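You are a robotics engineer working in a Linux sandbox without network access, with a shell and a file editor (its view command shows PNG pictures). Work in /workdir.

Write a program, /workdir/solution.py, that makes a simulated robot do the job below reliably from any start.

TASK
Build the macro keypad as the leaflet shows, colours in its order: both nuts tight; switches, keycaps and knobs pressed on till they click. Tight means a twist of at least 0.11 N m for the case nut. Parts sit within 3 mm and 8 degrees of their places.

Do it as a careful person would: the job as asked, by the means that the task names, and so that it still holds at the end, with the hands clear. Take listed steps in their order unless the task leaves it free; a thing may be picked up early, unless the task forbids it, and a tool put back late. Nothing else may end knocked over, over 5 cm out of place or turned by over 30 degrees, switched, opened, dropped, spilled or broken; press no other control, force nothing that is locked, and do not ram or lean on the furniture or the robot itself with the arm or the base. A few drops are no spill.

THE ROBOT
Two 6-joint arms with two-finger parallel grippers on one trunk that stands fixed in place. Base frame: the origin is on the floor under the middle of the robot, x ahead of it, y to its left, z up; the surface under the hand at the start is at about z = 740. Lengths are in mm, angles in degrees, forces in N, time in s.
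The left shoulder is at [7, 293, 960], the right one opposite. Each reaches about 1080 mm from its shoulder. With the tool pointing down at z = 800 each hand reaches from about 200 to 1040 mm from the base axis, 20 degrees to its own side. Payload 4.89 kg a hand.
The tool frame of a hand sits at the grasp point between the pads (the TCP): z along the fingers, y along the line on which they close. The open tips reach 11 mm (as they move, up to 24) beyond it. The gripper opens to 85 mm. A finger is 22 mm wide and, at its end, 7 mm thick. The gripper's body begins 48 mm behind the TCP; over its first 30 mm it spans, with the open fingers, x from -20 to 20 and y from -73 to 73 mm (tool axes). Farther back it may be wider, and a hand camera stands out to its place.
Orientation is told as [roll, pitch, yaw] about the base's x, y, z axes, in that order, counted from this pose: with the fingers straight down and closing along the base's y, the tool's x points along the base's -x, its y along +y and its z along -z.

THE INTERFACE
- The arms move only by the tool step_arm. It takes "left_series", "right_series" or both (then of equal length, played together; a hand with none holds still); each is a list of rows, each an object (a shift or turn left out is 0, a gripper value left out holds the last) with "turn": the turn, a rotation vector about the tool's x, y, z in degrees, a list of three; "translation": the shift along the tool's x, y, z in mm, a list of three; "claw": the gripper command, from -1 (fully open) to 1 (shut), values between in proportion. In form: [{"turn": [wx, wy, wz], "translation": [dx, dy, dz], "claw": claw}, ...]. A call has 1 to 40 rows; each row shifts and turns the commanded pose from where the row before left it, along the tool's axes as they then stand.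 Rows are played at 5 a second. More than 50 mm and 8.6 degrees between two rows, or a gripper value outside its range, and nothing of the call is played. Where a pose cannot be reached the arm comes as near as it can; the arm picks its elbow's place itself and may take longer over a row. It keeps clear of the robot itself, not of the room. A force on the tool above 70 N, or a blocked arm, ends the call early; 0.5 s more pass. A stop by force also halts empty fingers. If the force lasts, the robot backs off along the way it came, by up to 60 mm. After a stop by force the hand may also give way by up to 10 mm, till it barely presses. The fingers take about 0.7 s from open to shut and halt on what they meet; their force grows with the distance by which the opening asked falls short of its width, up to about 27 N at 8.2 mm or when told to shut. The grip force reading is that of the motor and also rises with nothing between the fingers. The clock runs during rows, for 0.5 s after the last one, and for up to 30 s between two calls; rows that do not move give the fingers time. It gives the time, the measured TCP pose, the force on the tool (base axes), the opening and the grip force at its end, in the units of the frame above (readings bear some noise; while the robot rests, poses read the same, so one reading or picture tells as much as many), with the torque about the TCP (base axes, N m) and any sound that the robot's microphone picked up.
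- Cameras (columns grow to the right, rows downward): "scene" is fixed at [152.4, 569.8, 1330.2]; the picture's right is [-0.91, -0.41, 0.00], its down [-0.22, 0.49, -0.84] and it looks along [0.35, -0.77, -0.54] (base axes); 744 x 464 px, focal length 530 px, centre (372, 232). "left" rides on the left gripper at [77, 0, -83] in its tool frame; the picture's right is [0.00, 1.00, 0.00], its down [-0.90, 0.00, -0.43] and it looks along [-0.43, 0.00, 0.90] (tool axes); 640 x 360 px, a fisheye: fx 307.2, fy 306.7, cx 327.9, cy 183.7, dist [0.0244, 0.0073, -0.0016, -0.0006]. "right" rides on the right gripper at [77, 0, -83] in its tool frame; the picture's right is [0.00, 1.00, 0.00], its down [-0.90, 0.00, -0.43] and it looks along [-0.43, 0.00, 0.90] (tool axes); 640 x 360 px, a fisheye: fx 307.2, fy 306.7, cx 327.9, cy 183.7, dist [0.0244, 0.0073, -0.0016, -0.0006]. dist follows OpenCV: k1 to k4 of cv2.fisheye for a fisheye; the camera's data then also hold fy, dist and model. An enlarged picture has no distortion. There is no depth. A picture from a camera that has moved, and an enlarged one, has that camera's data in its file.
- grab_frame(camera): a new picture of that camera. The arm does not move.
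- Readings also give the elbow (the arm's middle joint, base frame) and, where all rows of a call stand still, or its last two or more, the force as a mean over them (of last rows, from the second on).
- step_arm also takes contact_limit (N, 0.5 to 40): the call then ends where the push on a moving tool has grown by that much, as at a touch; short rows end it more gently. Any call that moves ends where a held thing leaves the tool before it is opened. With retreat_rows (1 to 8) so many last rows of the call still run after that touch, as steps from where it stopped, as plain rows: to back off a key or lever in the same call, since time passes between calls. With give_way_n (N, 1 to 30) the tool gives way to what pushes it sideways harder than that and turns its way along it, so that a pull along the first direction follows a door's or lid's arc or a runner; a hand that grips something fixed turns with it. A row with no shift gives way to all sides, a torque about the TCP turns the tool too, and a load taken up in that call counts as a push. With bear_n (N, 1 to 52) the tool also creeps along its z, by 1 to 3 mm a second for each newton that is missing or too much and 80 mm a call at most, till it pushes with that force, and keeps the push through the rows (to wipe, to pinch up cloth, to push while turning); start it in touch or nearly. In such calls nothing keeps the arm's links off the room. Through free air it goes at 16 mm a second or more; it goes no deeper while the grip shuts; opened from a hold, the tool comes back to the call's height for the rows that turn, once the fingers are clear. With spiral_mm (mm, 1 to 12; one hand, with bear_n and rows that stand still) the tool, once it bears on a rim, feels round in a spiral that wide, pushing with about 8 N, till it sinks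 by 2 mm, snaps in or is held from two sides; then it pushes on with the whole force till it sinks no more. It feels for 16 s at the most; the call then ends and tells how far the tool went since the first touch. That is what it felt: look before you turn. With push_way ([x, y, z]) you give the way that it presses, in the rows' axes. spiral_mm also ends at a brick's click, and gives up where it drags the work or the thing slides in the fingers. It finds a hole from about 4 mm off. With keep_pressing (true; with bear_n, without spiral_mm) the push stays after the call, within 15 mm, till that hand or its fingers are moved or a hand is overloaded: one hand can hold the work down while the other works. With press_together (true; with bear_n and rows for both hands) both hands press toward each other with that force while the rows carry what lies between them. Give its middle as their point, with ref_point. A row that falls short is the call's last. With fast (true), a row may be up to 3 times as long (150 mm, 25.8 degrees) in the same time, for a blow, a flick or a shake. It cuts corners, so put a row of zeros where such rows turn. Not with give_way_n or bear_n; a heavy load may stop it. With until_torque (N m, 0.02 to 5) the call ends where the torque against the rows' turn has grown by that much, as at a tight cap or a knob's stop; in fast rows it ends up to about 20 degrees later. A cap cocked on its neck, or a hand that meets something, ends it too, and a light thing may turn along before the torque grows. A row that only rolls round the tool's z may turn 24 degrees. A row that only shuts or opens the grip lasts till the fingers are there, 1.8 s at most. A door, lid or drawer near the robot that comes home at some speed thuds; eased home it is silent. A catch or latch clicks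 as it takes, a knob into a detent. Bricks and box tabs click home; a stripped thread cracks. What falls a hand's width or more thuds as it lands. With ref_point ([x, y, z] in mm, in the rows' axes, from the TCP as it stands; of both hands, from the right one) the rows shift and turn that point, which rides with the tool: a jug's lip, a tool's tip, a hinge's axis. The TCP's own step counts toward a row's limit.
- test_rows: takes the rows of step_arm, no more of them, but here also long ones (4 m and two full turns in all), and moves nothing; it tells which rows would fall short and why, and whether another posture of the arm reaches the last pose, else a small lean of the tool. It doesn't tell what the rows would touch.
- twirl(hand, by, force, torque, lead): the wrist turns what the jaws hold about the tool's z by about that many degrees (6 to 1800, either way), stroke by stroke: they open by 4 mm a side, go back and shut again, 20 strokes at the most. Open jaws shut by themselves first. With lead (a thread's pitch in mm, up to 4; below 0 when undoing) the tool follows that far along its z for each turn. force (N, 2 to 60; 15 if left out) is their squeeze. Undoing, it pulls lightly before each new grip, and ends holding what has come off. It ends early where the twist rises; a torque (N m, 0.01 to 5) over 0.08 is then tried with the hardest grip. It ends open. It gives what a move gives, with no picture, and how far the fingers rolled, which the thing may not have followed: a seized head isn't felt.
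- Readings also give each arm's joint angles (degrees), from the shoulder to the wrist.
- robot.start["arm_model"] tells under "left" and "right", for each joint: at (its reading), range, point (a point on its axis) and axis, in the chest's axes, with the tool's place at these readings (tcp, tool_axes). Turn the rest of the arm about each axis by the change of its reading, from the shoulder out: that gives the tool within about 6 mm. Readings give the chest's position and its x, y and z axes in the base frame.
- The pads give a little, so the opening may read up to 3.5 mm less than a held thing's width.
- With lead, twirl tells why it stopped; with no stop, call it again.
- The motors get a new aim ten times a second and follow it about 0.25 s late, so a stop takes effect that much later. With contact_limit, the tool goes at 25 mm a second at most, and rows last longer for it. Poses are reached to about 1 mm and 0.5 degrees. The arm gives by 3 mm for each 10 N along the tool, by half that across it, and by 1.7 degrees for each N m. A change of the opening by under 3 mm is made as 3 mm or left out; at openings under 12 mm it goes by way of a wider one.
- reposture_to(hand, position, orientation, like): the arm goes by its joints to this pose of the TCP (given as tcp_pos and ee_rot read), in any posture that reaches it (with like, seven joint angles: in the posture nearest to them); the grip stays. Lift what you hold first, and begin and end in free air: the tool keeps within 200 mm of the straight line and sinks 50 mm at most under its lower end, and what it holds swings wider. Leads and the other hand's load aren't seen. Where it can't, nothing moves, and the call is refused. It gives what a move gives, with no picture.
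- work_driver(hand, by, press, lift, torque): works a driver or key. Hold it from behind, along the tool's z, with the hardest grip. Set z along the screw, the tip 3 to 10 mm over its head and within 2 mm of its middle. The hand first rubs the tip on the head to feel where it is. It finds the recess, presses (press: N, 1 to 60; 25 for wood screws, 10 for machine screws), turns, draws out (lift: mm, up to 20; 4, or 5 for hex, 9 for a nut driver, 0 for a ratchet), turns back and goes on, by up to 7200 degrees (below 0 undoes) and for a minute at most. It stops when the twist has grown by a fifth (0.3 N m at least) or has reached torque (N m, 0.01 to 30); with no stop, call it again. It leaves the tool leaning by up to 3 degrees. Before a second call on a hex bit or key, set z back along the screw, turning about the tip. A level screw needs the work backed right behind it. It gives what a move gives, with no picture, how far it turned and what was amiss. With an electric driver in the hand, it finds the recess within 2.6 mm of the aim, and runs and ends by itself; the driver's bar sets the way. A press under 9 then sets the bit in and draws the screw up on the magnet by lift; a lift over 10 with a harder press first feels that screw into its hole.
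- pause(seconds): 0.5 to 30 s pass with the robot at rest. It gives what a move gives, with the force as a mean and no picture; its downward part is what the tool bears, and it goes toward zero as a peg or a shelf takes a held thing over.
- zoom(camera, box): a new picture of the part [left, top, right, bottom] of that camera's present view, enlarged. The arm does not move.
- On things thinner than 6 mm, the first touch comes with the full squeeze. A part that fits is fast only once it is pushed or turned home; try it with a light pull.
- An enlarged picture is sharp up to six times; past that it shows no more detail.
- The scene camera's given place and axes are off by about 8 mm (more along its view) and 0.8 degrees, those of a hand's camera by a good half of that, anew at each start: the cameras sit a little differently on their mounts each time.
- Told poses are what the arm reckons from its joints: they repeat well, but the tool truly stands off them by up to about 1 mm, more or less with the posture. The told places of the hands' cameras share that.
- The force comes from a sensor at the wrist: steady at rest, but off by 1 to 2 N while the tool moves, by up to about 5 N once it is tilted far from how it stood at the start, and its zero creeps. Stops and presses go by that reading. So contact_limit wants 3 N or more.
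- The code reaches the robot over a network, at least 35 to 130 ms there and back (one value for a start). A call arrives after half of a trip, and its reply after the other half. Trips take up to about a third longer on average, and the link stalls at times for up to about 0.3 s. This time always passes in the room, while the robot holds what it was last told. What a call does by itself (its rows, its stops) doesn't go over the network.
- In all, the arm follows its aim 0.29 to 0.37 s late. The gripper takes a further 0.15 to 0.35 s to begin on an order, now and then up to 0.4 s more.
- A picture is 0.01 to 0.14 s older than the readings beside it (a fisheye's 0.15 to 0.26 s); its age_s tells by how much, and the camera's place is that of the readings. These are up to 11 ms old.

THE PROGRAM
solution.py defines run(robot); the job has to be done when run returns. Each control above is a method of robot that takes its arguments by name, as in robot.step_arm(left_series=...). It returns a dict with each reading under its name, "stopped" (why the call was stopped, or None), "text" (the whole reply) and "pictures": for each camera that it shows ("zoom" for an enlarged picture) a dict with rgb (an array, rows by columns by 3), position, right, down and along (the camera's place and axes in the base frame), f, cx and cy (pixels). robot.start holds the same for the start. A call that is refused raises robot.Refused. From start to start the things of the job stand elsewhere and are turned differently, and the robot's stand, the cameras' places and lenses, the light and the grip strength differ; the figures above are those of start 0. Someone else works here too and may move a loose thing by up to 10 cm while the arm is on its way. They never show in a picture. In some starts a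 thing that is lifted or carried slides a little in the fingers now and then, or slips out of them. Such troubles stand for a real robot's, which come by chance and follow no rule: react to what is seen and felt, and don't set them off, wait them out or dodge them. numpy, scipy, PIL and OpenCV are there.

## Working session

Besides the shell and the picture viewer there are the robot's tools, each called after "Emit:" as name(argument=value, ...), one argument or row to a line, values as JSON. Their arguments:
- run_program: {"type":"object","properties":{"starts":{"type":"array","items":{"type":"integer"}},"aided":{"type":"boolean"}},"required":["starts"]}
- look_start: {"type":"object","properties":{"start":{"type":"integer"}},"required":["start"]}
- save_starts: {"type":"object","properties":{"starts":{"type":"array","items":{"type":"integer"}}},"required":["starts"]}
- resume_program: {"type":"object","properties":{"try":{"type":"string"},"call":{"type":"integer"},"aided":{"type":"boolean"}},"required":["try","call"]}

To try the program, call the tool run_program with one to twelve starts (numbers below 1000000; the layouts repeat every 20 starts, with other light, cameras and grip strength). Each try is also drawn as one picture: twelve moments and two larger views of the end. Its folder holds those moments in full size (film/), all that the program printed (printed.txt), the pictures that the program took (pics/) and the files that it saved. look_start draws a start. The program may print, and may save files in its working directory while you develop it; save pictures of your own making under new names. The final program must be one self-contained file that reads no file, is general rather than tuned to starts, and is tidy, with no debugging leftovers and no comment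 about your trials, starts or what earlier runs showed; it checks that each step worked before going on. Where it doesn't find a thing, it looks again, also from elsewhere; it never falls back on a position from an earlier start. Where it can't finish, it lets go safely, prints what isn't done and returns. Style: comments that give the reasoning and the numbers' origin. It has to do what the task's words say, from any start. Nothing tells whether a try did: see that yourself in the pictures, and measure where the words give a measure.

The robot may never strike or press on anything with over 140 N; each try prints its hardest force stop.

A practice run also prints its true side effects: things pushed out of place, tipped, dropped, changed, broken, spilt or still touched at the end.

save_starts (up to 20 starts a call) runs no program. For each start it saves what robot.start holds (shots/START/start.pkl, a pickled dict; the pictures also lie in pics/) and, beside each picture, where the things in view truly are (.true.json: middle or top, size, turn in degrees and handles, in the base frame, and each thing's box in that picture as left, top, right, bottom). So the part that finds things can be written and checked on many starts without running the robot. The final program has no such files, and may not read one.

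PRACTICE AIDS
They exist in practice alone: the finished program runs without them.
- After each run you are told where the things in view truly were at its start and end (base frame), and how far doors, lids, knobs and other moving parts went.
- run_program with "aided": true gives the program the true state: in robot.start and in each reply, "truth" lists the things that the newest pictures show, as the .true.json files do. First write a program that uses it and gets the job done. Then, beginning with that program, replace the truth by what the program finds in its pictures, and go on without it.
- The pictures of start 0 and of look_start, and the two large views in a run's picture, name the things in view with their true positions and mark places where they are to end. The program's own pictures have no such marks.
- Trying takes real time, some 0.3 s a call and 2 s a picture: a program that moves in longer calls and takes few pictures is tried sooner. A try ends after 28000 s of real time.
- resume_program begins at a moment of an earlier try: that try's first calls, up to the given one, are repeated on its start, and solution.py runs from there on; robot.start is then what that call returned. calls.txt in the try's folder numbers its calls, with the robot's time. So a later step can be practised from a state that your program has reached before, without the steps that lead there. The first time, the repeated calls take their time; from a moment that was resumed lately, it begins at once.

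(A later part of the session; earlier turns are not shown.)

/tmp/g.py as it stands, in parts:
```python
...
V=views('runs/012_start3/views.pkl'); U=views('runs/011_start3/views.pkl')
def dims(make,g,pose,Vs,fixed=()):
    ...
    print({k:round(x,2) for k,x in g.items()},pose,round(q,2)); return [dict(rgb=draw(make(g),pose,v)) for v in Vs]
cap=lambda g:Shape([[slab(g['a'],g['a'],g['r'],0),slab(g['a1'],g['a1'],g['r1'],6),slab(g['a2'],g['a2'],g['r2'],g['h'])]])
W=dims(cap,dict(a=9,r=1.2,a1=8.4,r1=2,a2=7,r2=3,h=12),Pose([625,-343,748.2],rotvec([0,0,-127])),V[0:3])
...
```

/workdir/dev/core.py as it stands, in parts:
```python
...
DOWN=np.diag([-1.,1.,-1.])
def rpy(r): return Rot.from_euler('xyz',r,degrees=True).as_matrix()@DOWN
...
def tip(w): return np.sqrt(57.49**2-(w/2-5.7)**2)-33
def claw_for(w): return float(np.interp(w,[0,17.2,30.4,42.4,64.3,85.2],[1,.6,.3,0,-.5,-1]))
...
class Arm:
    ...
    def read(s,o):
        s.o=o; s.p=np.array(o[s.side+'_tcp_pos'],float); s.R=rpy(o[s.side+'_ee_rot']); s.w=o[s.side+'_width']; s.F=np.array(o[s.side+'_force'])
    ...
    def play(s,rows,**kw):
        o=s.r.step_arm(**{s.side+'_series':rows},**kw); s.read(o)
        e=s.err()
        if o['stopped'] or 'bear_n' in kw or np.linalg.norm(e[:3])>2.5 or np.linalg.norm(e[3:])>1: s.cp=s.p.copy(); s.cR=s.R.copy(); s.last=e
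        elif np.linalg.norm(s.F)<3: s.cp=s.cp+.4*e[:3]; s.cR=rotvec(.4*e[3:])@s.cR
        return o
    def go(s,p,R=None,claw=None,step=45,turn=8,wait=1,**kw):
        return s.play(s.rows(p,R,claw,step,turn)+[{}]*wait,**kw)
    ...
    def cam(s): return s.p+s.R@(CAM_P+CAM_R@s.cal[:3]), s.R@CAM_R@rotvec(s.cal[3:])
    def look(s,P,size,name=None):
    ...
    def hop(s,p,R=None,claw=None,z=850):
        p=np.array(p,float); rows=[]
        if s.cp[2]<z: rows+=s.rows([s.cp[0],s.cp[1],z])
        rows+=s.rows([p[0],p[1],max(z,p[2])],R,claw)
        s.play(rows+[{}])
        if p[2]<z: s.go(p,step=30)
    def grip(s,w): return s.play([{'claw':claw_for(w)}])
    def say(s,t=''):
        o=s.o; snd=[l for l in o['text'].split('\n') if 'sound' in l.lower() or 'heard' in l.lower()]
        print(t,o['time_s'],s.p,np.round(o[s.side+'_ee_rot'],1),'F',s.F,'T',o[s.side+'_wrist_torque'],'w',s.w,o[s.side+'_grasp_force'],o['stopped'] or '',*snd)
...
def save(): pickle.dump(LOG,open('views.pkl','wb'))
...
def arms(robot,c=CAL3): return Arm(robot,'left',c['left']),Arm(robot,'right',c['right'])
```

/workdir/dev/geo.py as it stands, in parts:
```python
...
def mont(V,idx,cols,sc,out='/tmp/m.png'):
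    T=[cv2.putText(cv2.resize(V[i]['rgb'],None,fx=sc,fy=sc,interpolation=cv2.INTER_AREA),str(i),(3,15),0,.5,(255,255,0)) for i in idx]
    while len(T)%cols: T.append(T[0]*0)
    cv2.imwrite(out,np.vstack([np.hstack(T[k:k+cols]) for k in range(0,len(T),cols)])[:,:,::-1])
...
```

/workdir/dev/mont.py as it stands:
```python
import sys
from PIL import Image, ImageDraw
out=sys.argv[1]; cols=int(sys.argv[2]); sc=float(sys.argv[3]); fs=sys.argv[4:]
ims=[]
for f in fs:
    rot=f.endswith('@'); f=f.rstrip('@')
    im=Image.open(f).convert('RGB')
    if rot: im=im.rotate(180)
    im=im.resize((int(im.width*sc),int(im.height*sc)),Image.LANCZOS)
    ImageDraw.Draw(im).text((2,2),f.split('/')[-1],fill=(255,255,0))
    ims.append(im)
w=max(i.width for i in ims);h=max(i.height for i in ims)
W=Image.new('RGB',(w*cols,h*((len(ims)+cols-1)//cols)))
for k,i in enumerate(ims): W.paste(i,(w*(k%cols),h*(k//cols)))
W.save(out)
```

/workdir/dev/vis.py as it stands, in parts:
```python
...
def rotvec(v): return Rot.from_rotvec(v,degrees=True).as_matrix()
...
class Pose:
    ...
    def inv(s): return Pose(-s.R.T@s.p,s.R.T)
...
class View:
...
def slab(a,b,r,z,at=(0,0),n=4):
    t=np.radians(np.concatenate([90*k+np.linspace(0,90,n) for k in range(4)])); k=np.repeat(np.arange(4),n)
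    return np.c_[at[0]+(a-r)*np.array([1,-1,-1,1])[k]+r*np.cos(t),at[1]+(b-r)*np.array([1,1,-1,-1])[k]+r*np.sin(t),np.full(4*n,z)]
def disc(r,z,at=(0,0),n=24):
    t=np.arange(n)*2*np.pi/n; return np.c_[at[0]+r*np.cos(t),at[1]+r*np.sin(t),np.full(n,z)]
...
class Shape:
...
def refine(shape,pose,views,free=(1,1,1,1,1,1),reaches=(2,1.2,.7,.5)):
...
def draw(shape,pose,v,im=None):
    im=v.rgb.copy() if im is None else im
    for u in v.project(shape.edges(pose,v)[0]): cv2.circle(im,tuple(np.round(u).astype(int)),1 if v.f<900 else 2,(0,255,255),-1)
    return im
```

View /tmp/m.png

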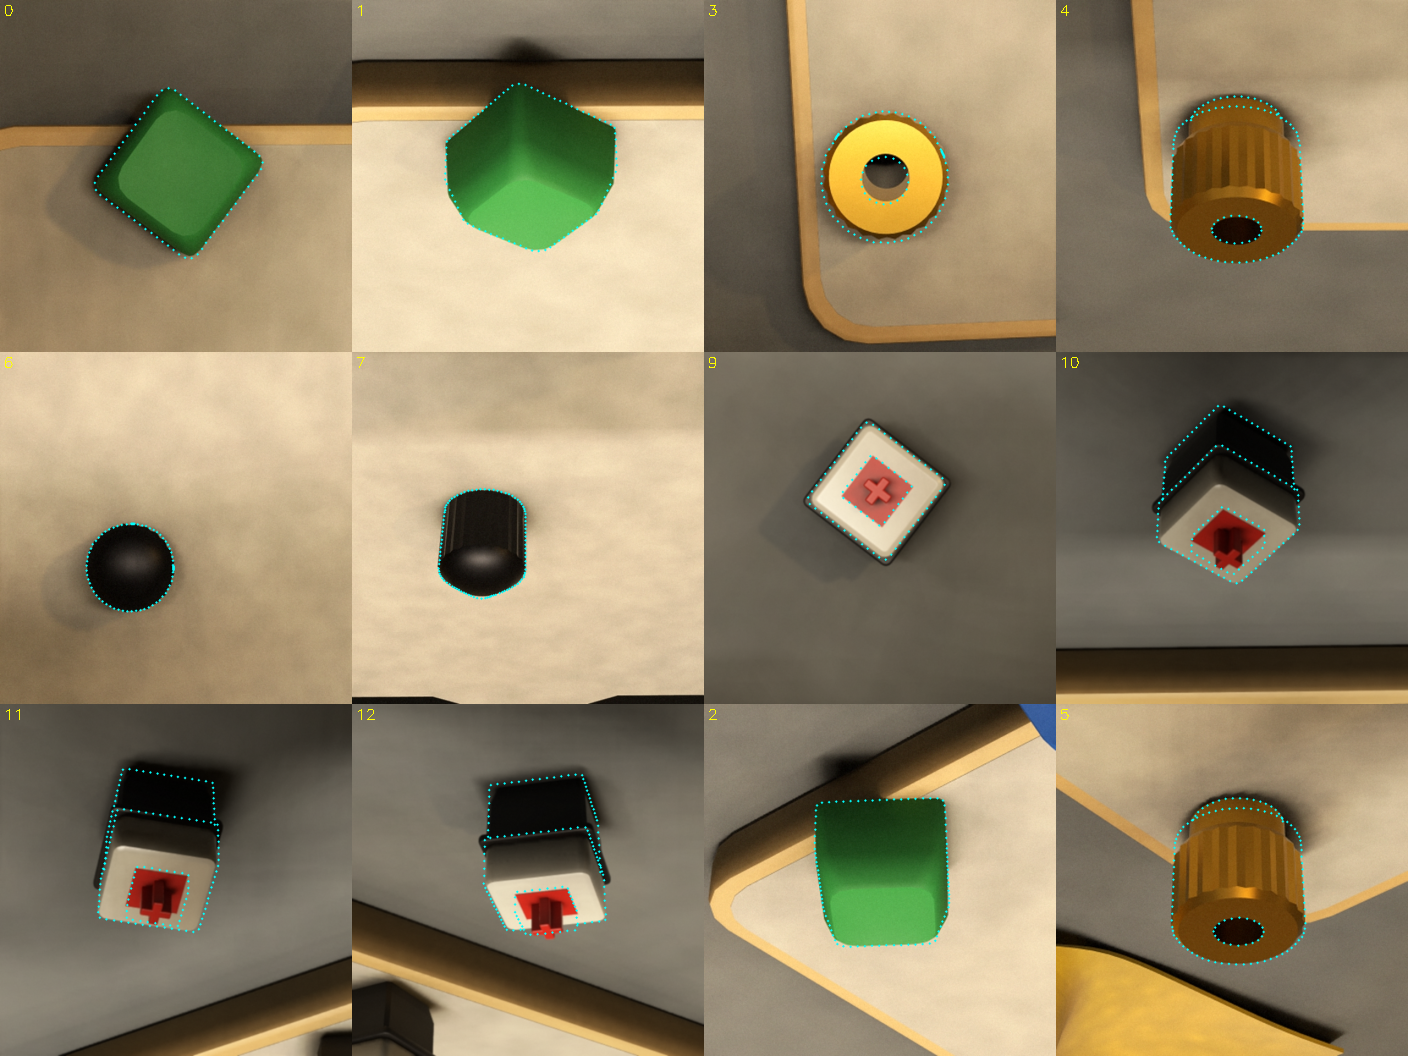

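```bash
cd /workdir; python3 - <<'E'
s=open('/tmp/g.py').read(); s=s[:s.index('cap=lambda')]+'''
nut=lambda g:Shape([[disc(g['r0'],0),disc(g['r0'],g['z1'])],[disc(g['r']-.5,g['z1']),disc(g['r'],g['z1']+.7),disc(g['r'],g['h']-.8),disc(g['r']-.8,g['h'])]],[disc(g['rh'],g['h'])])
W=dims(nut,dict(r0=7,z1=5,r=8.7,h=16,rh=3.2),Pose([880,-363,748.2]),V[3:6])
knob=lambda g:Shape([[disc(g['r0'],0),disc(g['r'],g['z1']),disc(7.5,g['z2']),disc(4.5,g['z3']),disc(1,g['h'])]])
W+=dims(knob,dict(r0=9.7,r=9.8,z1=14.3,z2=16.5,z3=18,h=19),Pose([775,-300.4,748.2]),V[6:9])
sw=lambda g:Shape([[slab(g['b'],g['b'],.5,0),slab(g['b'],g['b'],.5,g['z1'])],[slab(g['a'],g['a'],.5,g['z1']),slab(g['a'],g['a'],.5,g['zf'])],[slab(g['a1'],g['a1'],.8,g['zf']),slab(g['a2'],g['a2'],.8,g['z2'])],[disc(g['s'],g['z2'],n=8),disc(g['s'],g['h'],n=8)]],[slab(g['q'],g['q'],.1,g['z2']+.1)])
W+=dims(sw,dict(b=6.7,z1=8,zf=9,a=7.8,a1=7.2,a2=7,z2=14,s=2,h=18,q=3.6),Pose([580.5,123.4,740.2],rotvec([0,0,53])),U[48:52])
mont(W,[0,1,4,5,6,7,8,9],4,.55)
'''
open('/tmp/g.py','w').write(s)
E
python3 /tmp/g.py
```

```text
{'r0': 6.77, 'z1': 5.75, 'r': 9.0, 'h': 16.0, 'rh': 3.35} [ 880.58 -362.34  748.2 ] [ 5. -0. -0.] 0.79
{'r0': 9.62, 'r': 9.88, 'z1': 14.22, 'z2': 16.2, 'z3': 18.3, 'h': 19.0} [ 775.1  -300.41  748.2 ] [-3.9 -0.  -0. ] 0.74Traceback (most recent call last):
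  File "/tmp/g.py", line 25, in <module>
    W+=dims(sw,dict(b=6.7,z1=8,zf=9,a=7.8,a1=7.2,a2=7,z2=14,s=2,h=18,q=3.6),Pose([580.5,123.4,740.2],rotvec([0,0,53])),U[48:52])
       ~~~~^^^^^^^^^^^^^^^^^^^^^^^^^^^^^^^^^^^^^^^^^^^^^^^^^^^^^^^^^^^^^^^^^^^^^^^^^^^^^^^^^^^^^^^^^^^^^^^^^^^^^^^^^^^^^^^^^^^^^
  File "/tmp/g.py", line 17, in dims
    for k in K: g=max((dict(g,**{k:g[k]+d*step}) for d in (0,-1,1)),key=cost)
                  ~~~^^^^^^^^^^^^^^^^^^^^^^^^^^^^^^^^^^^^^^^^^^^^^^^^^^^^^^^^
  File "/tmp/g.py", line 12, in cost
    c=0;S=make(g)
          ~~~~^^^
  File "/tmp/g.py", line 24, in <lambda>
    sw=lambda g:Shape([[slab(g['b'],g['b'],.5,0),slab(g['b'],g['b'],.5,g['z1'])],[slab(g['a'],g['a'],.5,g['z1']),slab(g['a'],g['a'],.5,g['zf'])],[slab(g['a1'],g['a1'],.8,g['zf']),slab(g['a2'],g['a2'],.8,g['z2'])],[disc(g['s'],g['z2'],n=8),disc(g['s'],g['h'],n=8)]],[slab(g['q'],g['q'],.1,g['z2']+.1)])
                ~~~~~^^^^^^^^^^^^^^^^^^^^^^^^^^^^^^^^^^^^^^^^^^^^^^^^^^^^^^^^^^^^^^^^^^^^^^^^^^^^^^^^^^^^^^^^^^^^^^^^^^^^^^^^^^^^^^^^^^^^^^^^^^^^^^^^^^^^^^^^^^^^^^^^^^^^^^^^^^^^^^^^^^^^^^^^^^^^^^^^^^^^^^^^^^^^^^^^^^^^^^^^^^^^^^^^^^^^^^^^^^^^^^^^^^^^^^^^^^^^^^^^^^^^^^^^^^^^^^^^^^^^^^^^^^^^^^^^^^^^^^^^
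  File "/workdir/dev/vis.py", line 37, in __init__
    s.solids=[np.vstack(v) for v in solids]; s.planes=[planes(v) for v in s.solids]; s.step=step
                                                       ~~~~~~^^^
  File "/workdir/dev/vis.py", line 31, in planes
    def planes(V): return np.unique(ConvexHull(V).equations.round(4),axis=0)
                                    ~~~~~~~~~~^^^
  File "scipy/spatial/_qhull.pyx", line 2492, in scipy.spatial._qhull.ConvexHull.__init__
  File "scipy/spatial/_qhull.pyx", line 356, in scipy.spatial._qhull._Qhull.__init__
scipy.spatial._qhull.QhullError: QH6154 Qhull precision error: Initial simplex is flat (facet 1 is coplanar with the interior point)

While executing:  | qhull i Qt
Options selected for Qhull 2020.2.r 2020/08/31:
  run-id 658285366  incidence  Qtriangulate  _pre-merge  _zero-centrum
  _max-width 16  Error-roundoff 1.2e-14  _one-merge 8.3e-14
  _near-inside 4.1e-13  Visible-distance 2.4e-14  U-max-coplanar 2.4e-14
  Width-outside 4.7e-14  _wide-facet 1.4e-13  _maxoutside 9.4e-14

The input to qhull appears to be less than 3 dimensional, or a
computation has overflowed.

Qhull could not construct a clearly convex simplex from points:
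- p3(v4):   7.3   7.8   8.5
- p11(v3):  -7.3  -7.8   8.5
- p0(v2):   7.8   7.3   8.5
- p7(v1):  -7.8   7.3   8.5

The center point is coplanar with a facet, or a vertex is coplanar
with a neighboring facet.  The maximum round off error for
computing distances is 1.2e-14.  The center point, facets and distances
to the center point are as follows:

center point        0     3.65      8.5

facet p11 p0 p7 distance=    0
facet p3 p0 p7 distance=    0
facet p3 p11 p7 distance=    0
facet p3 p11 p0 distance=    0

These points either have a maximum or minimum x-coordinate, or
they maximize the determinant for k coordinates.  Trial points
are first selected from points that maximize a coordinate.

The min and max coordinates for each dimension are:
  0:      -7.8       7.8  difference= 15.6
  1:      -7.8       7.8  difference= 15.6
  2:       8.5       8.5  difference=    0

If the input should be full dimensional, you have several options that
may determine an initial simplex:
  - use 'QJ'  to joggle the input and make it full dimensional
  - use 'QbB' to scale the points to the unit cube
  - use 'QR0' to randomly rotate the input for different maximum points
  - use 'Qs'  to search all points for the initial simplex
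  - use 'En'  to specify a maximum roundoff error less than 1.2e-14.
  - trace execution with 'T3' to see the determinant for each point.

If the input is lower dimensional:
  - use 'QJ' to joggle the input and make it full dimensional
  - use 'Qbk:0Bk:0' to delete coordinate k from the input.  You should
    pick the coordinate with the least range.  The hull will have the
    correct topology.
  - determine the flat containing the points, rotate the points
    into a coordinate plane, and delete the other coordinates.
  - add one or more points to make the input full dimensional.
```

View /tmp/m.png

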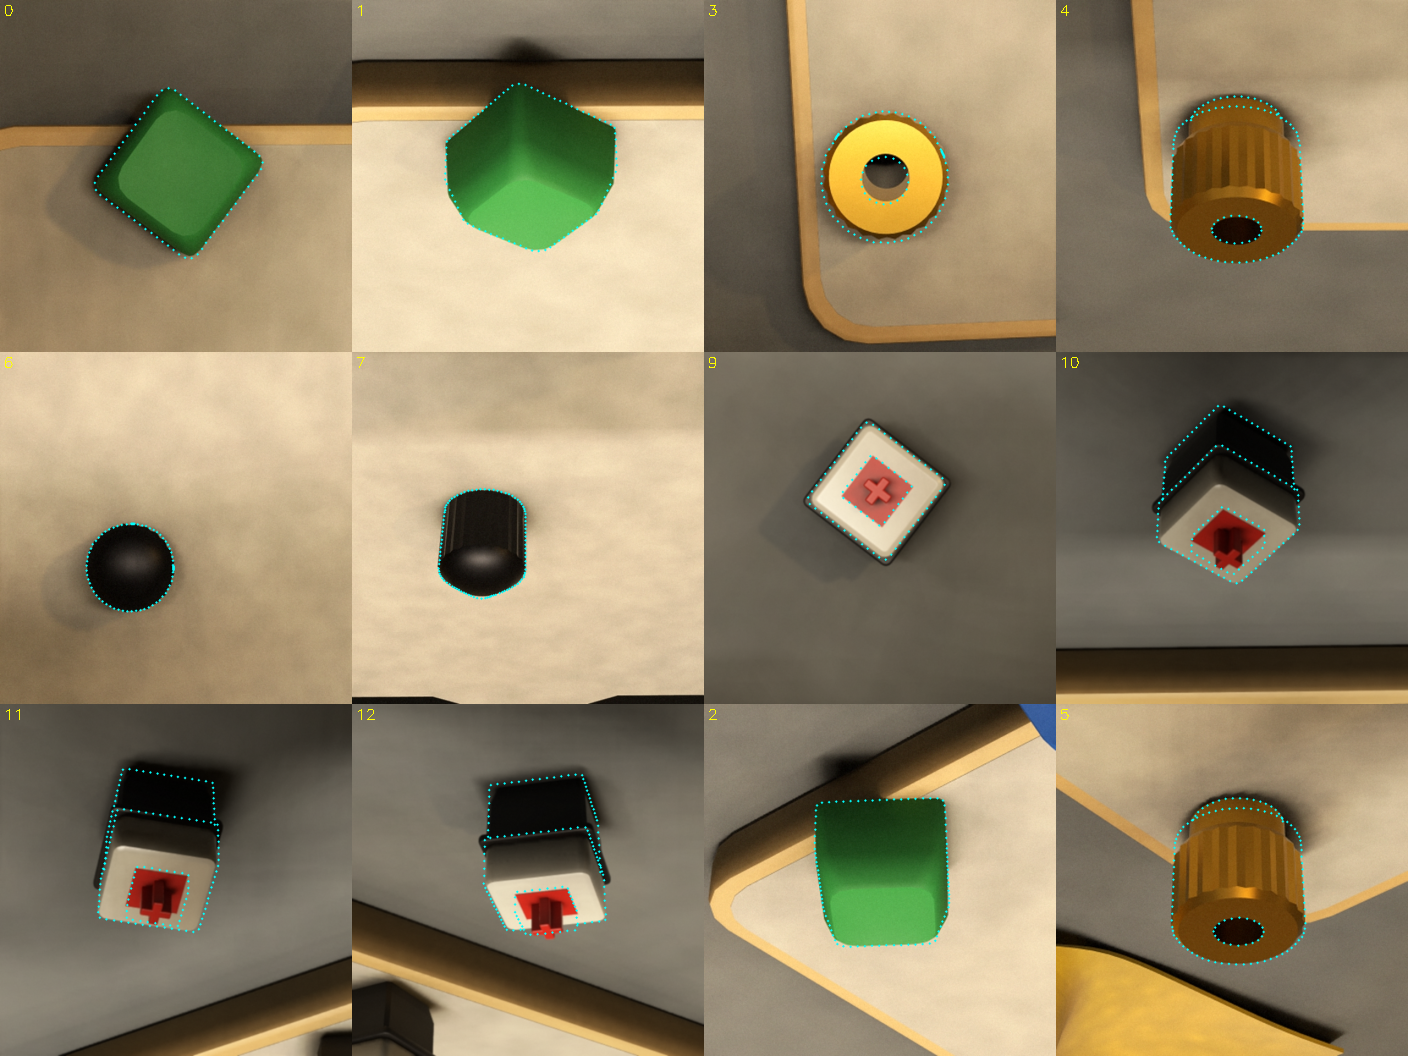

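```bash
cd /workdir; sed -i "s/g\['zf'\]/g['z1']+1/g; s/zf=9,//; s/mont(W,\[0,1,4,5,6,7,8,9\],4,.55)/mont(W,[1,6,7,8],4,.5)/" /tmp/g.py; python3 /tmp/g.py 2>&1 | tail -1
```

```text
{'b': 6.12, 'z1': 8.58, 'a': 7.38, 'a1': 7.08, 'a2': 6.7, 'z2': 14.5, 's': 1.92, 'h': 18.14, 'q': 3.53} [580.59 123.51 740.2 ] [52.5  0.   0. ] 0.78
```

View /tmp/m.png

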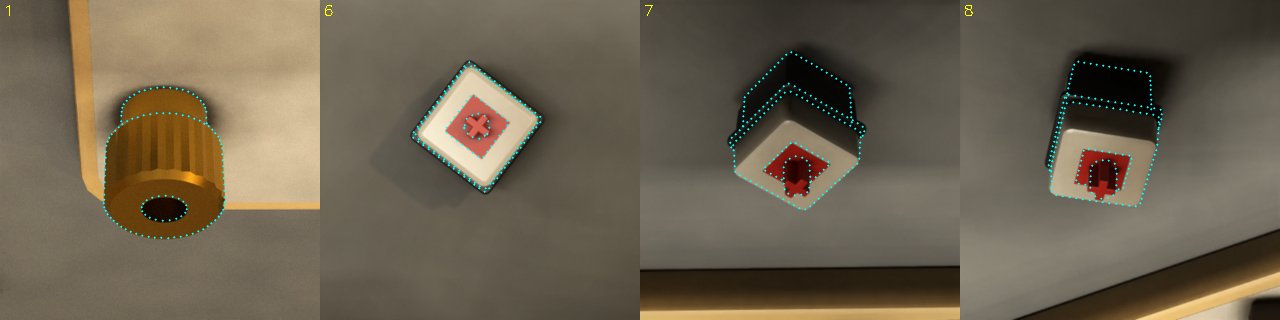

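```bash
cd /workdir; python3 - <<'E'
s=open('/tmp/g.py').read(); s=s[:s.index('nut=lambda')]; open('dev/dims.py','w').write(s); s+='''
case=lambda g:Shape([[slab(g['a0'],g['a0']+98,g['r'],0),slab(g['a'],g['b'],g['r'],1.5),slab(g['a'],g['b'],g['r'],20.3-g['f']),slab(g['a']-.3*g['f'],g['b']-.3*g['f'],g['r'],20.3-.3*g['f']),slab(g['a']-g['f'],g['b']-g['f'],g['r']-1,20.3)]],[slab(22.6,120.6,.1,20.3)],2.)
W=dims(case,dict(a0=30,a=31,b=129,r=4,f=2),Pose([707.9,-46.3,748.2]),U[12:24])
wt=lambda g:Shape([[slab(g['a']-g['f'],g['b']-g['f'],.3,0),slab(g['a'],g['b'],g['f'],g['f']),slab(g['a'],g['b'],g['f'],10-g['f']),slab(g['a']-g['f'],g['b']-g['f'],.3,10)]])
W+=dims(wt,dict(a=15,b=28,f=.7),Pose([785,-10,748.2],rotvec([0,0,86])),V[19:21])
W+=dims(wt,dict(a=16,b=23,f=.7),Pose([870,227,748.2],rotvec([0,0,-21])),V[21:22])
mont(W,[0,1,2,3,9,12,13,14],4,.5)
'''
open('/tmp/g.py','w').write(s)
E
python3 /tmp/g.py 2>&1 | tail -3
```

```text
{'a0': 30.0, 'a': 31.35, 'b': 129.27, 'r': 5.07, 'f': 1.82} [708.04 -46.31 748.2 ] [ 0.1 -0.   0. ] 0.69
{'a': 14.77, 'b': 28.0, 'f': 0.32} [785.27  -9.67 748.2 ] [86.4 -0.  -0. ] 0.81
{'a': 16.38, 'b': 22.92, 'f': 1.0} [870.48 227.27 748.2 ] [-21.3  -0.   -0. ] 0.82
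```

View /tmp/m.png

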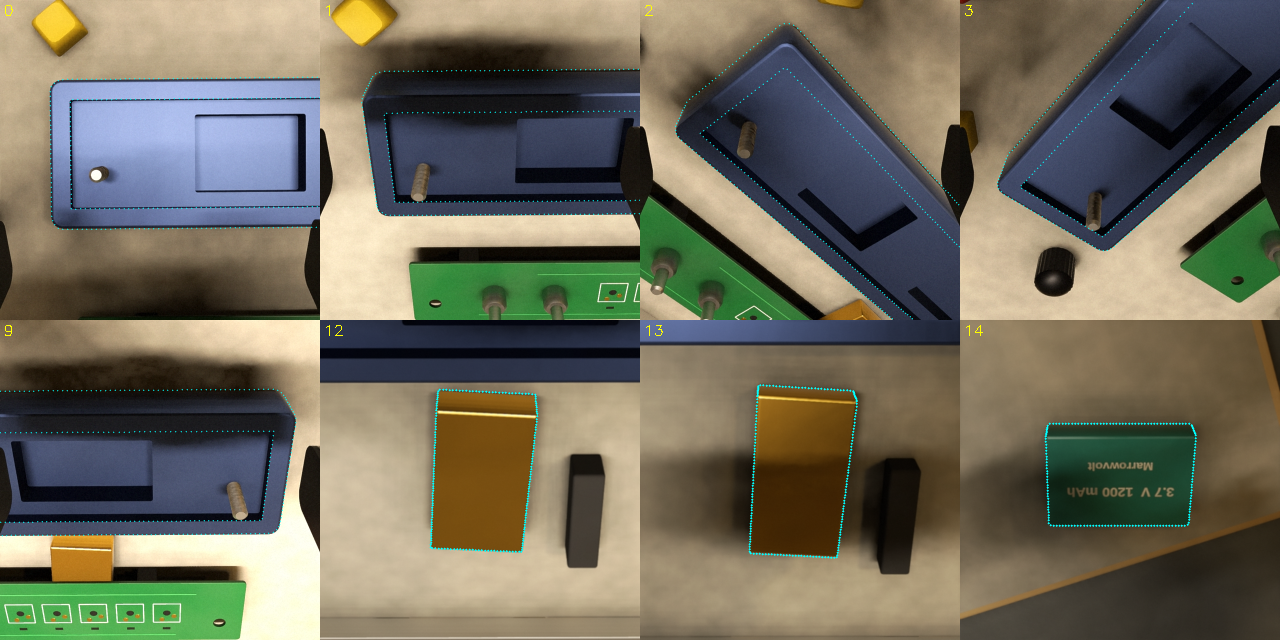

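```bash
cd /workdir
cat > dev/models.py <<'E'
def block(a,b,z0,z1,f=.6,r=None,at=(0,0)):
    r=f if r is None else r
    return [slab(a-f,b-f,max(r-f,.1),z0,at),slab(a,b,r,z0+f,at),slab(a,b,r,z1-f,at),slab(a-f,b-f,max(r-f,.1),z1,at)]
def rod(r,z0,z1,at=(0,0),f=0): return [disc(r,z0,at),disc(r,z1-f,at),disc(r-f,z1,at)]
STUDS=[(8,108),(8,-108)]; SHAFTS=[(0,-46),(0,-77)]; KEYS=[(0,80-19.05*k) for k in range(6)]
CAP=Shape([[slab(9,9,1.4,0),slab(9,9,1.6,6),slab(7,7,1.7,12)]])
NUT=Shape([rod(6.8,0,6),[disc(8.5,5.8),disc(8.9,6.5),disc(8.9,15.2),disc(8.2,16)]],[disc(3.35,16),disc(3.35,0)])
KNOB=Shape([[disc(9.7,0),disc(9.85,14.2),disc(7.5,16.4),disc(4.5,18.2),disc(1,19)]])
SWITCH=Shape([block(6.6,6.6,0,8.2,.5),block(7.7,7.7,8,9.2,.3),block(7,7,9,14.3,.5,.8),rod(2,14.3,18)],[slab(3.55,3.55,.1,14.4)],.8)
WEIGHT=Shape([block(15,28,0,10,.6)],step=1.5); BATTERY=Shape([block(16,23,0,10,.8)],step=1.5)
BOARD=Shape([block(22,120,0,1.6,.1,1.5)]+[rod(r,1.6,z,at,f) for at in SHAFTS for r,z,f in((6,8.6,.5),(3,20.6,.8))],[disc(3.3,1.6,at) for at in STUDS],1.5)
PLATE=Shape([block(22,120,0,8,.5,1.5)],[disc(3.3,8,at) for at in STUDS]+[disc(7.1,8,at) for at in SHAFTS]+[slab(7.05,7.05,.1,8,at) for at in KEYS],1.5)
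CASE=Shape([block(31.3,129.3,0,20.3,1.8,5)],[slab(22.6,120.6,.1,20.3)]+[disc(2.05,33.2,at) for at in STUDS],2.)
E
cat > dev/exp.py <<'E'
np.set_printoptions(suppress=True,precision=2,linewidth=160)
LEVEL=(1,1,0,0,0,1); FREE=(1,1,1,1,1,1)
def tool(a): return Pose(a.p,a.R)
def shot(a,P,size,name=''):
    v=a.look(P,size,name); p,R=a.cam(); return View(v['rgb'],v['f'],v['c'],Pose(p,R))
NS=[0]
def see(a,shape,pose,size,free=LEVEL,at=[(0,0,8)],tag='',reaches=(2,1.2,.7,.5)):
    V=[shot(a,pose(q),size,tag) for q in at]; new,q=refine(shape,pose,V,free,reaches)
    for v in V: cv2.imwrite(f'fit{NS[0]:02d}_{tag}.png',draw(shape,new,v)[:,:,::-1]); NS[0]+=1
    print('see',tag,new,round(q,2),'moved',new.p-pose.p); return new
def Rz(d): return rotvec([0,0,d])
def yaw_of(R): return np.degrees(np.arctan2(R[1,0],R[0,0]))
def pick(a,shape,pose,size,width,z_tip,turn=0,off=(0,0),clear=4,tag='',hold=0,at=[(0,0,8)]):
    G=Pose([off[0],off[1],z_tip+tip(width)],Rz(turn)@DOWN)
    T=pose*G; a.hop(T.p+[0,0,42],T.R,claw_for(width+2*clear)); pose=see(a,shape,pose,size,tag=tag,at=at)
    T=pose*G; a.go(T.p+[0,0,18],T.R); a.go(T.p,contact_limit=5); a.say('down'); a.grip(hold); a.say('grip')
    held=tool(a).inv()*pose; a.go(a.cp+[0,0,45],step=20); a.say('up'); return held
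def inhand(a,shape,held,size,free=FREE,at=[(0,0,8)],tag='hand'):
    new=tool(a).inv()*see(a,shape,tool(a)*held,size,free,at,tag); print('  held',new,'was',held); return new
E
cat > dev/mk.sh <<'E'
cd /workdir; cat dev/core.py dev/vis.py dev/models.py dev/exp.py $1 > solution.py
E
cat > /tmp/x.py <<'E'
def run(robot):
    L,R=arms(robot); case=Pose([708,-46.3,748.2])
    for shape,pose,width,y,tag,cl in ((BATTERY,Pose([870,227,748.2],Rz(-21)),46,-45,'bat',4),(WEIGHT,Pose([785,-10,748.2],Rz(86)),56,45,'wt',2)):
        held=pick(L,shape,pose,90,width,5.5,tag=tag,clear=cl)
        held.p[1]=0; held.R=DOWN; inhand(L,shape,held,90)
        T=case*Pose([0,y,5.2])*held.inv(); L.hop(T.p+[0,0,45],T.R)
        case=see(L,CASE,case,150,at=[(0,-75,15),(0,75,15)],tag='case')
        T=case*Pose([0,y,5.2])*held.inv(); L.go(T.p+[0,0,18],T.R); print(L.p-T.p)
        L.go(T.p+[0,0,5.6],contact_limit=4,step=4); L.say('in'); print(L.p-T.p)
        L.grip(width+7); L.say('open'); L.go(L.cp+[0,0,50])
        see(L,shape,case*Pose([0,y,5.2]),90,FREE,tag='in')
    L.hop([560,300,950],rpy([0,0,0]))
    held=Pose([0,46,24.4+11],DOWN); held=inhand(R,BOARD,held,110,at=[(0,-85,2),(0,0,2),(0,90,2)])
    T=case*Pose([0,0,15.4])*held.inv(); R.hop(T.p+[45,0,45],T.R)
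    case=see(R,CASE,case,150,at=[(0,-75,15),(0,75,15)],tag='case')
    T=case*Pose([0,0,15.4])*held.inv(); R.go(T.p+[0,0,45],T.R); R.go(T.p+[0,0,24]); print(R.p-T.p)
    R.go(T.p+[0,0,-2],contact_limit=4,step=3); R.say('in'); print(R.p-T.p)
    R.grip(20); R.say('open'); R.go(R.cp+[0,0,50])
    see(R,BOARD,case*Pose([0,0,15.4]),130,FREE,at=[(0,-65,2),(0,65,2)],tag='pcb')
    save()
E
sh dev/mk.sh /tmp/x.py; tail -3 runs/012_start3/calls.txt
```

```text
51 57.8 s step_arm
52 58.9 s step_arm
53 59.0 s zoom
```

Emit:
resume_program(
  try="012_start3",
  call=52,
)

```text
start 3: the program ran to its end; ended at 116 s after 49 calls; force stops 0; side effects: none; picture: runs/013_start3/film.png
truly, at the start (base frame, mm): brass weight middle [785.0, -10.0, 753.0], turned 176.0 degrees; battery pack middle [870.0, 227.0, 753.0], turned -111.0 degrees; circuit board middle [801.0, -47.0, 769.0], turned -90.0 degrees; switch plate middle [879.0, -47.0, 752.0], turned -90.0 degrees; case nut middle [874.0, -201.0, 756.0], turned -33.0 degrees; case nut middle [880.0, -363.0, 756.0], turned -99.0 degrees; keypad switch middle [711.0, 267.0, 757.0], turned 130.0 degrees; keypad switch middle [681.0, 117.0, 757.0], turned -10.0 degrees; keypad switch middle [715.0, 117.0, 757.0], turned 141.0 degrees; keypad switch middle [625.0, 244.0, 757.0], turned -26.0 degrees; keypad switch middle [585.0, 124.0, 749.0], turned 51.0 degrees; keypad switch middle [625.0, 175.0, 757.0], turned 151.0 degrees; red blank keycap middle [619.0, -109.0, 754.0], turned -23.0 degrees; orange blank keycap middle [466.0, -267.0, 746.0], turned -131.0 degrees; yellow blank keycap middle [651.0, -175.0, 754.0], turned 130.0 degrees; green blank keycap middle [625.0, -343.0, 754.0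], turned -127.0 degrees
truly, at the end (base frame, mm): brass weight middle [708.0, -1.0, 758.0], turned 91.0 degrees; battery pack middle [708.0, -91.0, 758.0], turned -90.0 degrees; circuit board middle [708.0, -47.0, 774.0], turned -90.0 degrees; switch plate middle [879.0, -47.0, 752.0], turned -90.0 degrees; case nut middle [874.0, -201.0, 756.0], turned -33.0 degrees; case nut middle [880.0, -363.0, 756.0], turned -99.0 degrees; keypad switch middle [711.0, 267.0, 757.0], turned 130.0 degrees; keypad switch middle [681.0, 117.0, 757.0], turned -10.0 degrees; keypad switch middle [715.0, 117.0, 757.0], turned 141.0 degrees; keypad switch middle [625.0, 244.0, 757.0], turned -26.0 degrees; keypad switch middle [585.0, 124.0, 749.0], turned 51.0 degrees; keypad switch middle [625.0, 175.0, 757.0], turned 151.0 degrees; red blank keycap middle [619.0, -109.0, 754.0], turned -23.0 degrees; orange blank keycap middle [466.0, -267.0, 746.0], turned -131.0 degrees; yellow blank keycap middle [651.0, -175.0, 754.0], turned 130.0 degrees; green blank keycap middle [625.0, -343.0, 754.0], turned -127.0 degrees
  0.2 -20.7] F [0.1 0.3 0.3] T [-0.05, 0.0, 0.0] w 54.5 0.1 
grip 66.6 [870.2 227.6 775.2] [  0.3   0.2 -20.7] F [0.3 0.  0.3] T [-0.01, 0.03, 0.0] w 46.0 37.6 
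up 68.1 [870.4 227.7 820.6] [  0.3   0.2 -20.7] F [ 1.1  0.5 -1.1] T [-0.09, 0.14, -0.02] w 46.0 37.7 
see hand [871.33 227.69 792.84] [-20.6  -1.6  -0.7] 0.84 moved [ 0.61 -0.04 -0.76]
  held [-0.97  0.17 27.76] [-179.9    2.  -179.6] was [-0.38  0.   27.  ] [ 180.    0. -180.]
see case [708.34 -46.7  748.2 ] [-0.1 -0.   0. ] 0.41 moved [ 0.34 -0.4   0.  ]
[-0.61  0.5  18.5 ]
in 75.3 [707.8 -91.5 785.9] [-0.1 -0.1 -0.2] F [ 0.4  0.1 -0.4] T [-0.02, 0.06, 0.01] w 46.0 38.0 
[-0.11  0.2   5.5 ]
open 77.1 [707.8 -91.5 785.9] [-0.1 -0.1 -0.2] F [ 0.4  0.2 -0.1] T [-0.03, 0.05, 0.01] w 52.9 0.0 
see in [708.12 -91.35 753.49] [ 0.2 -5.6  0.5] 0.7 moved [-0.17  0.35  0.09]
see wt [785.04  -9.59 748.2 ] [87. -0.  0.] 0.74 moved [ 0.04  0.41 -0.  ]
down 86.1 [785.4 -10.1 773.9] [ 0.  -0.3 87.3] F [ 0.2 -0.1  0.1] T [0.03, 0.03, 0.01] w 60.0 0.1 
grip 88.3 [785.5 -10.1 774.2] [ 0.  -0.3 87.3] F [0.2 0.3 0.5] T [-0.02, 0.03, -0.01] w 56.4 37.6 
up 89.9 [785.1  -9.8 818.4] [ 0.1 -0.3 87.3] F [ 0.7  0.1 -1.8] T [-0.03, 0.09, -0.02] w 56.4 37.4 
see hand [784.79  -8.2  791.31] [86.5 -0.1  1.2] 0.86 moved [-0.29  1.11 -1.09]
  held [-1.45  0.34 27.09] [ 179.2    0.9 -179.9] was [-0.35  0.   26.  ] [ 180.    0. -180.]
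see case [708.3  -46.28 748.2 ] [ 0. -0.  0.] 0.4 moved [-0.04  0.42  0.  ]
[-0.12  0.38 18.2 ]
in 97.5 [708.   -1.2 788. ] [-0.1 -0.1  0. ] F [ 0.7  0.2 -1.9] T [-0.08, 0.1, -0.02] w 56.4 37.0 stopped in row 5 (left hand): the force on the tool changed by as much as was asked; the commanded pose now lies on the row's line, as far along as the tool got
[0.08 0.08 8.6 ]
open 99.3 [707.9  -1.2 788.3] [-0.1 -0.1  0. ] F [ 0.6  0.5 -0.1] T [-0.07, 0.08, -0.02] w 62.3 0.0 
see in [708.04  -1.6  754.41] [-0.1  3.4 -1. ] 0.66 moved [-0.24 -0.32  1.01]
see hand [ 701.63 -285.37  862.76] [ 0.3  1.6 -0.2] 0.75 moved [ 0.67 -0.47 -0.94]
  held [-0.67 45.53 36.34] [-179.5   -1.6 -179.7] was [ 0.  46.  35.4] [ 180.    0. -180.]
see case [708.13 -46.58 748.2 ] [ 0. -0.  0.] 0.46 moved [-0.17 -0.3   0.  ]
[-0.34 -0.24 24.99]
in 112.8 [706.5 -92.6 799.6] [ 0.2 -1.7 -0.4] F [0.1 0.4 2.1] T [-0.06, 0.03, -0.01] w 5.5 35.6 
[ 0.36 -0.34 -0.11]
open 114.5 [706.4 -92.6 799.6] [ 0.1 -1.7 -0.4] F [-0.7  0.2 -1.2] T [-0.04, -0.11, 0.0] w 20.0 0.0 
see pcb [708.56 -46.73 763.63] [0.  3.8 0. ] 0.74 moved [ 0.43 -0.15  0.03]
```

```bash
cd /workdir; tail -2 runs/013_start3/calls.txt; cat > /tmp/x.py <<'E'
def run(robot):
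    L,R=arms(robot); case=Pose([708.1,-46.5,748.2])
    held=pick(R,PLATE,Pose([878.9,-46.1,748.2]),150,44,4.0,turn=90,off=(0,-20),tag='plate',at=[(0,-20,8),(0,-80,8)])
    inhand(R,PLATE,held,110,at=[(0,-20,8),(0,-80,8)])
    goal=Pose([0,0,17]); T=case*goal*held.inv(); R.hop(T.p+[0,0,30],T.R); R.go(T.p+[0,0,19]); print(R.p-T.p)
    R.go(T.p+[0,0,-1.5],contact_limit=6,step=3); R.say('in'); print(R.p-T.p)
    R.grip(52); R.say('open'); R.go(R.cp+[0,0,50])
    see(R,PLATE,case*goal,130,(1,1,1,0,0,1),at=[(0,-65,8),(0,10,8)],tag='plate')
    held=pick(R,NUT,Pose([874,-201,748.2]),45,18,8,turn=60,tag='nut')
    inhand(R,NUT,held,45)
    T=Pose(case([8,-108,33.2]),Rz(100))*Pose(held.inv().p*[0,0,1],DOWN); R.hop(T.p+[0,0,25],T.R); R.look(case([8,-108,33]),60,'stud')
    R.go(T.p+[0,0,3]); R.go(T.p+[0,0,-9],contact_limit=4,step=2); R.say('touch'); print(R.p-T.p); R.look(case([8,-108,33]),60,'stud')
    o=R.play([{}],bear_n=8); R.say('bear'); print(R.p-T.p)
    save()
E
sh dev/mk.sh /tmp/x.py
```

```text
100 116.1 s zoom
101 116.2 s zoom
```

Emit:
resume_program(
  try="013_start3",
  call=101,
)

```text
start 3: the program ran to its end; ended at 154 s after 33 calls; force stops 0; side effects: mp nut0 is still touched; picture: runs/014_start3/film.png
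truly, at the start (base frame, mm): brass weight middle [785.0, -10.0, 753.0], turned 176.0 degrees; battery pack middle [870.0, 227.0, 753.0], turned -111.0 degrees; circuit board middle [801.0, -47.0, 769.0], turned -90.0 degrees; switch plate middle [879.0, -47.0, 752.0], turned -90.0 degrees; case nut middle [874.0, -201.0, 756.0], turned -33.0 degrees; case nut middle [880.0, -363.0, 756.0], turned -99.0 degrees; keypad switch middle [711.0, 267.0, 757.0], turned 130.0 degrees; keypad switch middle [681.0, 117.0, 757.0], turned -10.0 degrees; keypad switch middle [715.0, 117.0, 757.0], turned 141.0 degrees; keypad switch middle [625.0, 244.0, 757.0], turned -26.0 degrees; keypad switch middle [585.0, 124.0, 749.0], turned 51.0 degrees; keypad switch middle [625.0, 175.0, 757.0], turned 151.0 degrees; red blank keycap middle [619.0, -109.0, 754.0], turned -23.0 degrees; orange blank keycap middle [466.0, -267.0, 746.0], turned -131.0 degrees; yellow blank keycap middle [651.0, -175.0, 754.0], turned 130.0 degrees; green blank keycap middle [625.0, -343.0, 754.0], turned -127.0 degrees
truly, at the end (base frame, mm): brass weight middle [708.0, -2.0, 758.0], turned 91.0 degrees; battery pack middle [707.0, -92.0, 758.0], turned -90.0 degrees; circuit board middle [707.0, -47.0, 774.0], turned -90.0 degrees; switch plate middle [708.0, -47.0, 769.0], turned -90.0 degrees; case nut middle [716.0, -155.0, 787.0], turned 13.0 degrees; case nut middle [880.0, -363.0, 756.0], turned -99.0 degrees; keypad switch middle [711.0, 267.0, 757.0], turned 130.0 degrees; keypad switch middle [681.0, 117.0, 757.0], turned -10.0 degrees; keypad switch middle [715.0, 117.0, 757.0], turned 141.0 degrees; keypad switch middle [625.0, 244.0, 757.0], turned -26.0 degrees; keypad switch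 middle [585.0, 124.0, 749.0], turned 51.0 degrees; keypad switch middle [625.0, 175.0, 757.0], turned 151.0 degrees; red blank keycap middle [619.0, -109.0, 754.0], turned -23.0 degrees; orange blank keycap middle [466.0, -267.0, 746.0], turned -131.0 degrees; yellow blank keycap middle [651.0, -175.0, 754.0], turned 130.0 degrees; green blank keycap middle [625.0, -343.0, 754.0], turned -127.0 degrees
see plate [879.27 -45.85 748.2 ] [ 0. -0.  0.] 0.63 moved [ 0.37  0.25 -0.  ]
down 124.2 [879.2 -65.5 774.6] [ 0.1  0.  89.9] F [ 0.1  0.  -1.2] T [-0.01, 0.01, -0.01] w 52.0 0.0 
grip 126.2 [879.  -65.4 774.7] [ 0.1 -0.1 89.9] F [-0.4  0.3 -0.6] T [0.09, -0.04, 0.05] w 43.9 37.8 
up 127.7 [879.2 -65.6 819. ] [ 0.2  0.  89.9] F [ 0.1  0.  -2.5] T [-0.04, 0.01, -0.02] w 43.9 37.4 
see hand [879.17 -46.12 792.73] [ 0.1  0.  -0. ] 0.74 moved [-0.26 -0.03  0.26]
  held [-19.48  -0.02  26.28] [  90.2   -0.  -179.8] was [-19.51  -0.29  26.53] [  90.1   -0.1 -179.9]
[ 0.17 -0.25 18.9 ]
in 134.5 [708.4 -66.3 791.7] [ 0.  -0.2 89.9] F [ 0.5 -0.3  0.2] T [-0.17, 0.05, 0.0] w 43.9 37.7 
[ 0.57 -0.25 -0.  ]
open 135.9 [708.3 -66.2 790.6] [ 0.  -0.2 89.9] F [-0.7  0.7 -0.6] T [-0.11, -0.09, 0.0] w 51.5 0.0 
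see plate [708.23 -46.57 765.17] [-0.2  0.   0. ] 0.67 moved [ 0.13 -0.07 -0.03]
see nut [ 874.1  -200.19  748.2 ] [-5.4  0.  -0. ] 0.88 moved [0.1  0.81 0.  ]
down 143.9 [ 874.1 -200.2  780.8] [ 0.1  0.1 54.5] F [ 0.3  0.7 -1. ] T [-0.11, 0.04, 0.01] w 25.5 0.0 
grip 145.2 [ 874.1 -200.2  780.8] [ 0.1  0.1 54.5] F [ 0.   0.9 -0.9] T [-0.13, 0.01, 0.0] w 17.9 38.4 
up 146.8 [ 874.6 -200.   825.7] [ 0.1  0.1 54.5] F [ 0.8  0.7 -1.6] T [-0.11, 0.11, -0.01] w 17.9 37.9 
see hand [ 874.84 -199.71  792.13] [-5.5  0.3 -0.6] 0.82 moved [ 0.25  0.29 -0.97]
  held [-0.44 -0.09 33.57] [ 120.    -0.6 -179.8] was [-0.06 -0.05 32.6 ] [ 120.1    0.1 -179.9]
touch 153.2 [ 715.6 -154.7  811.8] [ -0.1  -0.1 100.3] F [-0.3  0.5 -0.7] T [-0.07, -0.07, 0.01] w 17.9 37.9 stopped in row 5 (right hand): the force on the tool changed by as much as was asked; the commanded pose now lies on the row's line, as far along as the tool got
[-0.5 -0.2 -2.2]
bear 154.2 [ 715.7 -154.7  811.8] [  0.   -0.1 100.3] F [-5.1 -0.7  6. ] T [-0.08, 0.04, 0.0] w 17.9 37.6 
[-0.4 -0.2 -2.2]
```

```bash
cd /workdir; d=$(ls -d runs/* | tail -1); head -12 $d/printed.txt | cut -c1-150; tail -1 $d/calls.txt; python3 dev/mont.py /tmp/m.png 5 .42 $d/fit*.png $(ls $d/pics/*zoom.png | tail -2)
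```

```text
see plate [879.27 -45.85 748.2 ] [ 0. -0.  0.] 0.63 moved [ 0.37  0.25 -0.  ]
down 124.2 [879.2 -65.5 774.6] [ 0.1  0.  89.9] F [ 0.1  0.  -1.2] T [-0.01, 0.01, -0.01] w 52.0 0.0 
grip 126.2 [879.  -65.4 774.7] [ 0.1 -0.1 89.9] F [-0.4  0.3 -0.6] T [0.09, -0.04, 0.05] w 43.9 37.8 
up 127.7 [879.2 -65.6 819. ] [ 0.2  0.  89.9] F [ 0.1  0.  -2.5] T [-0.04, 0.01, -0.02] w 43.9 37.4 
see hand [879.17 -46.12 792.73] [ 0.1  0.  -0. ] 0.74 moved [-0.26 -0.03  0.26]
  held [-19.48  -0.02  26.28] [  90.2   -0.  -179.8] was [-19.51  -0.29  26.53] [  90.1   -0.1 -179.9]
[ 0.17 -0.25 18.9 ]
in 134.5 [708.4 -66.3 791.7] [ 0.  -0.2 89.9] F [ 0.5 -0.3  0.2] T [-0.17, 0.05, 0.0] w 43.9 37.7 
[ 0.57 -0.25 -0.  ]
open 135.9 [708.3 -66.2 790.6] [ 0.  -0.2 89.9] F [-0.7  0.7 -0.6] T [-0.11, -0.09, 0.0] w 51.5 0.0 
see plate [708.23 -46.57 765.17] [-0.2  0.   0. ] 0.67 moved [ 0.13 -0.07 -0.03]
see nut [ 874.1  -200.19  748.2 ] [-5.4  0.  -0. ] 0.88 moved [0.1  0.81 0.  ]
134 154.2 s step_arm
```

View /tmp/m.png

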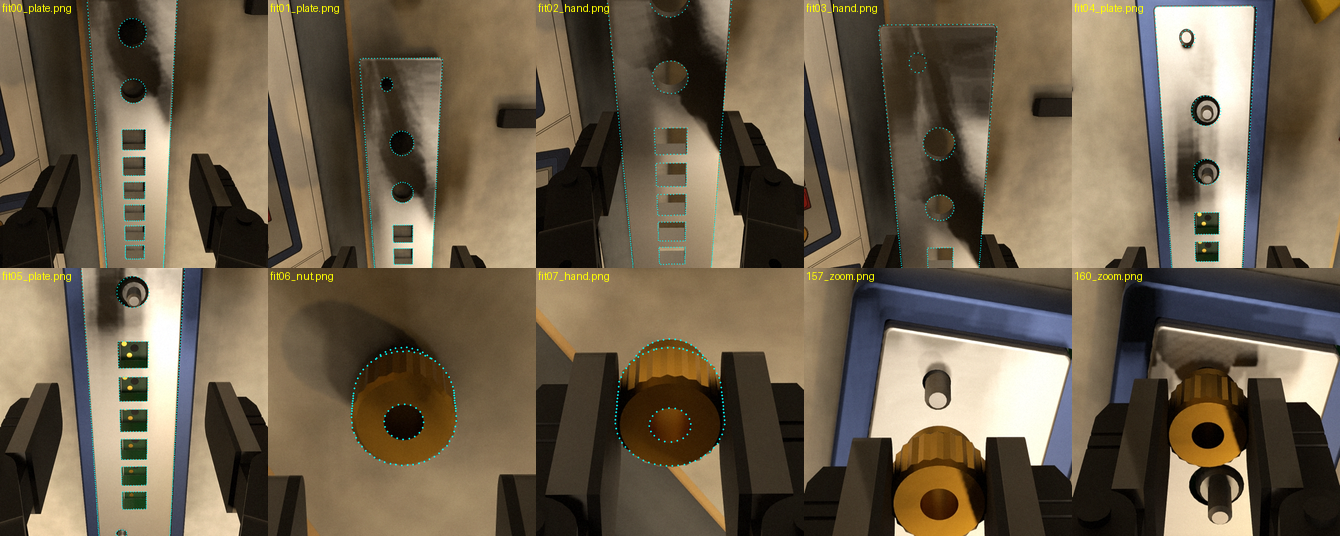

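```bash
cd /workdir; cat > /tmp/x.py <<'E'
def run(robot):
    L,R=arms(robot); case=Pose([708.1,-46.5,748.2]); nut=Pose([716,-154.5,779.2])
    for by in (720,1800,1800):
        o=robot.twirl(hand='right',by=by,force=15,torque=0.16,lead=1); R.read(o); R.cp=R.p.copy(); R.cR=R.R.copy(); R.say('twirl')
        print([l for l in o['text'].split('\n') if not l.startswith(('left','right_','chest','time'))], [k for k in o if not k.startswith(('left','right'))])
        best=max((refine(NUT,Pose([716,-154.5,z]),[v],(0,0,1,0,0,0)) for v in [shot(R,[716,-154.5,785],50)] for z in range(772,781,2)),key=lambda t:t[1]); print(best)
        if best[0].p[2]<773.6: break
    save()
E
sh dev/mk.sh /tmp/x.py
```

```text
(no output)
```

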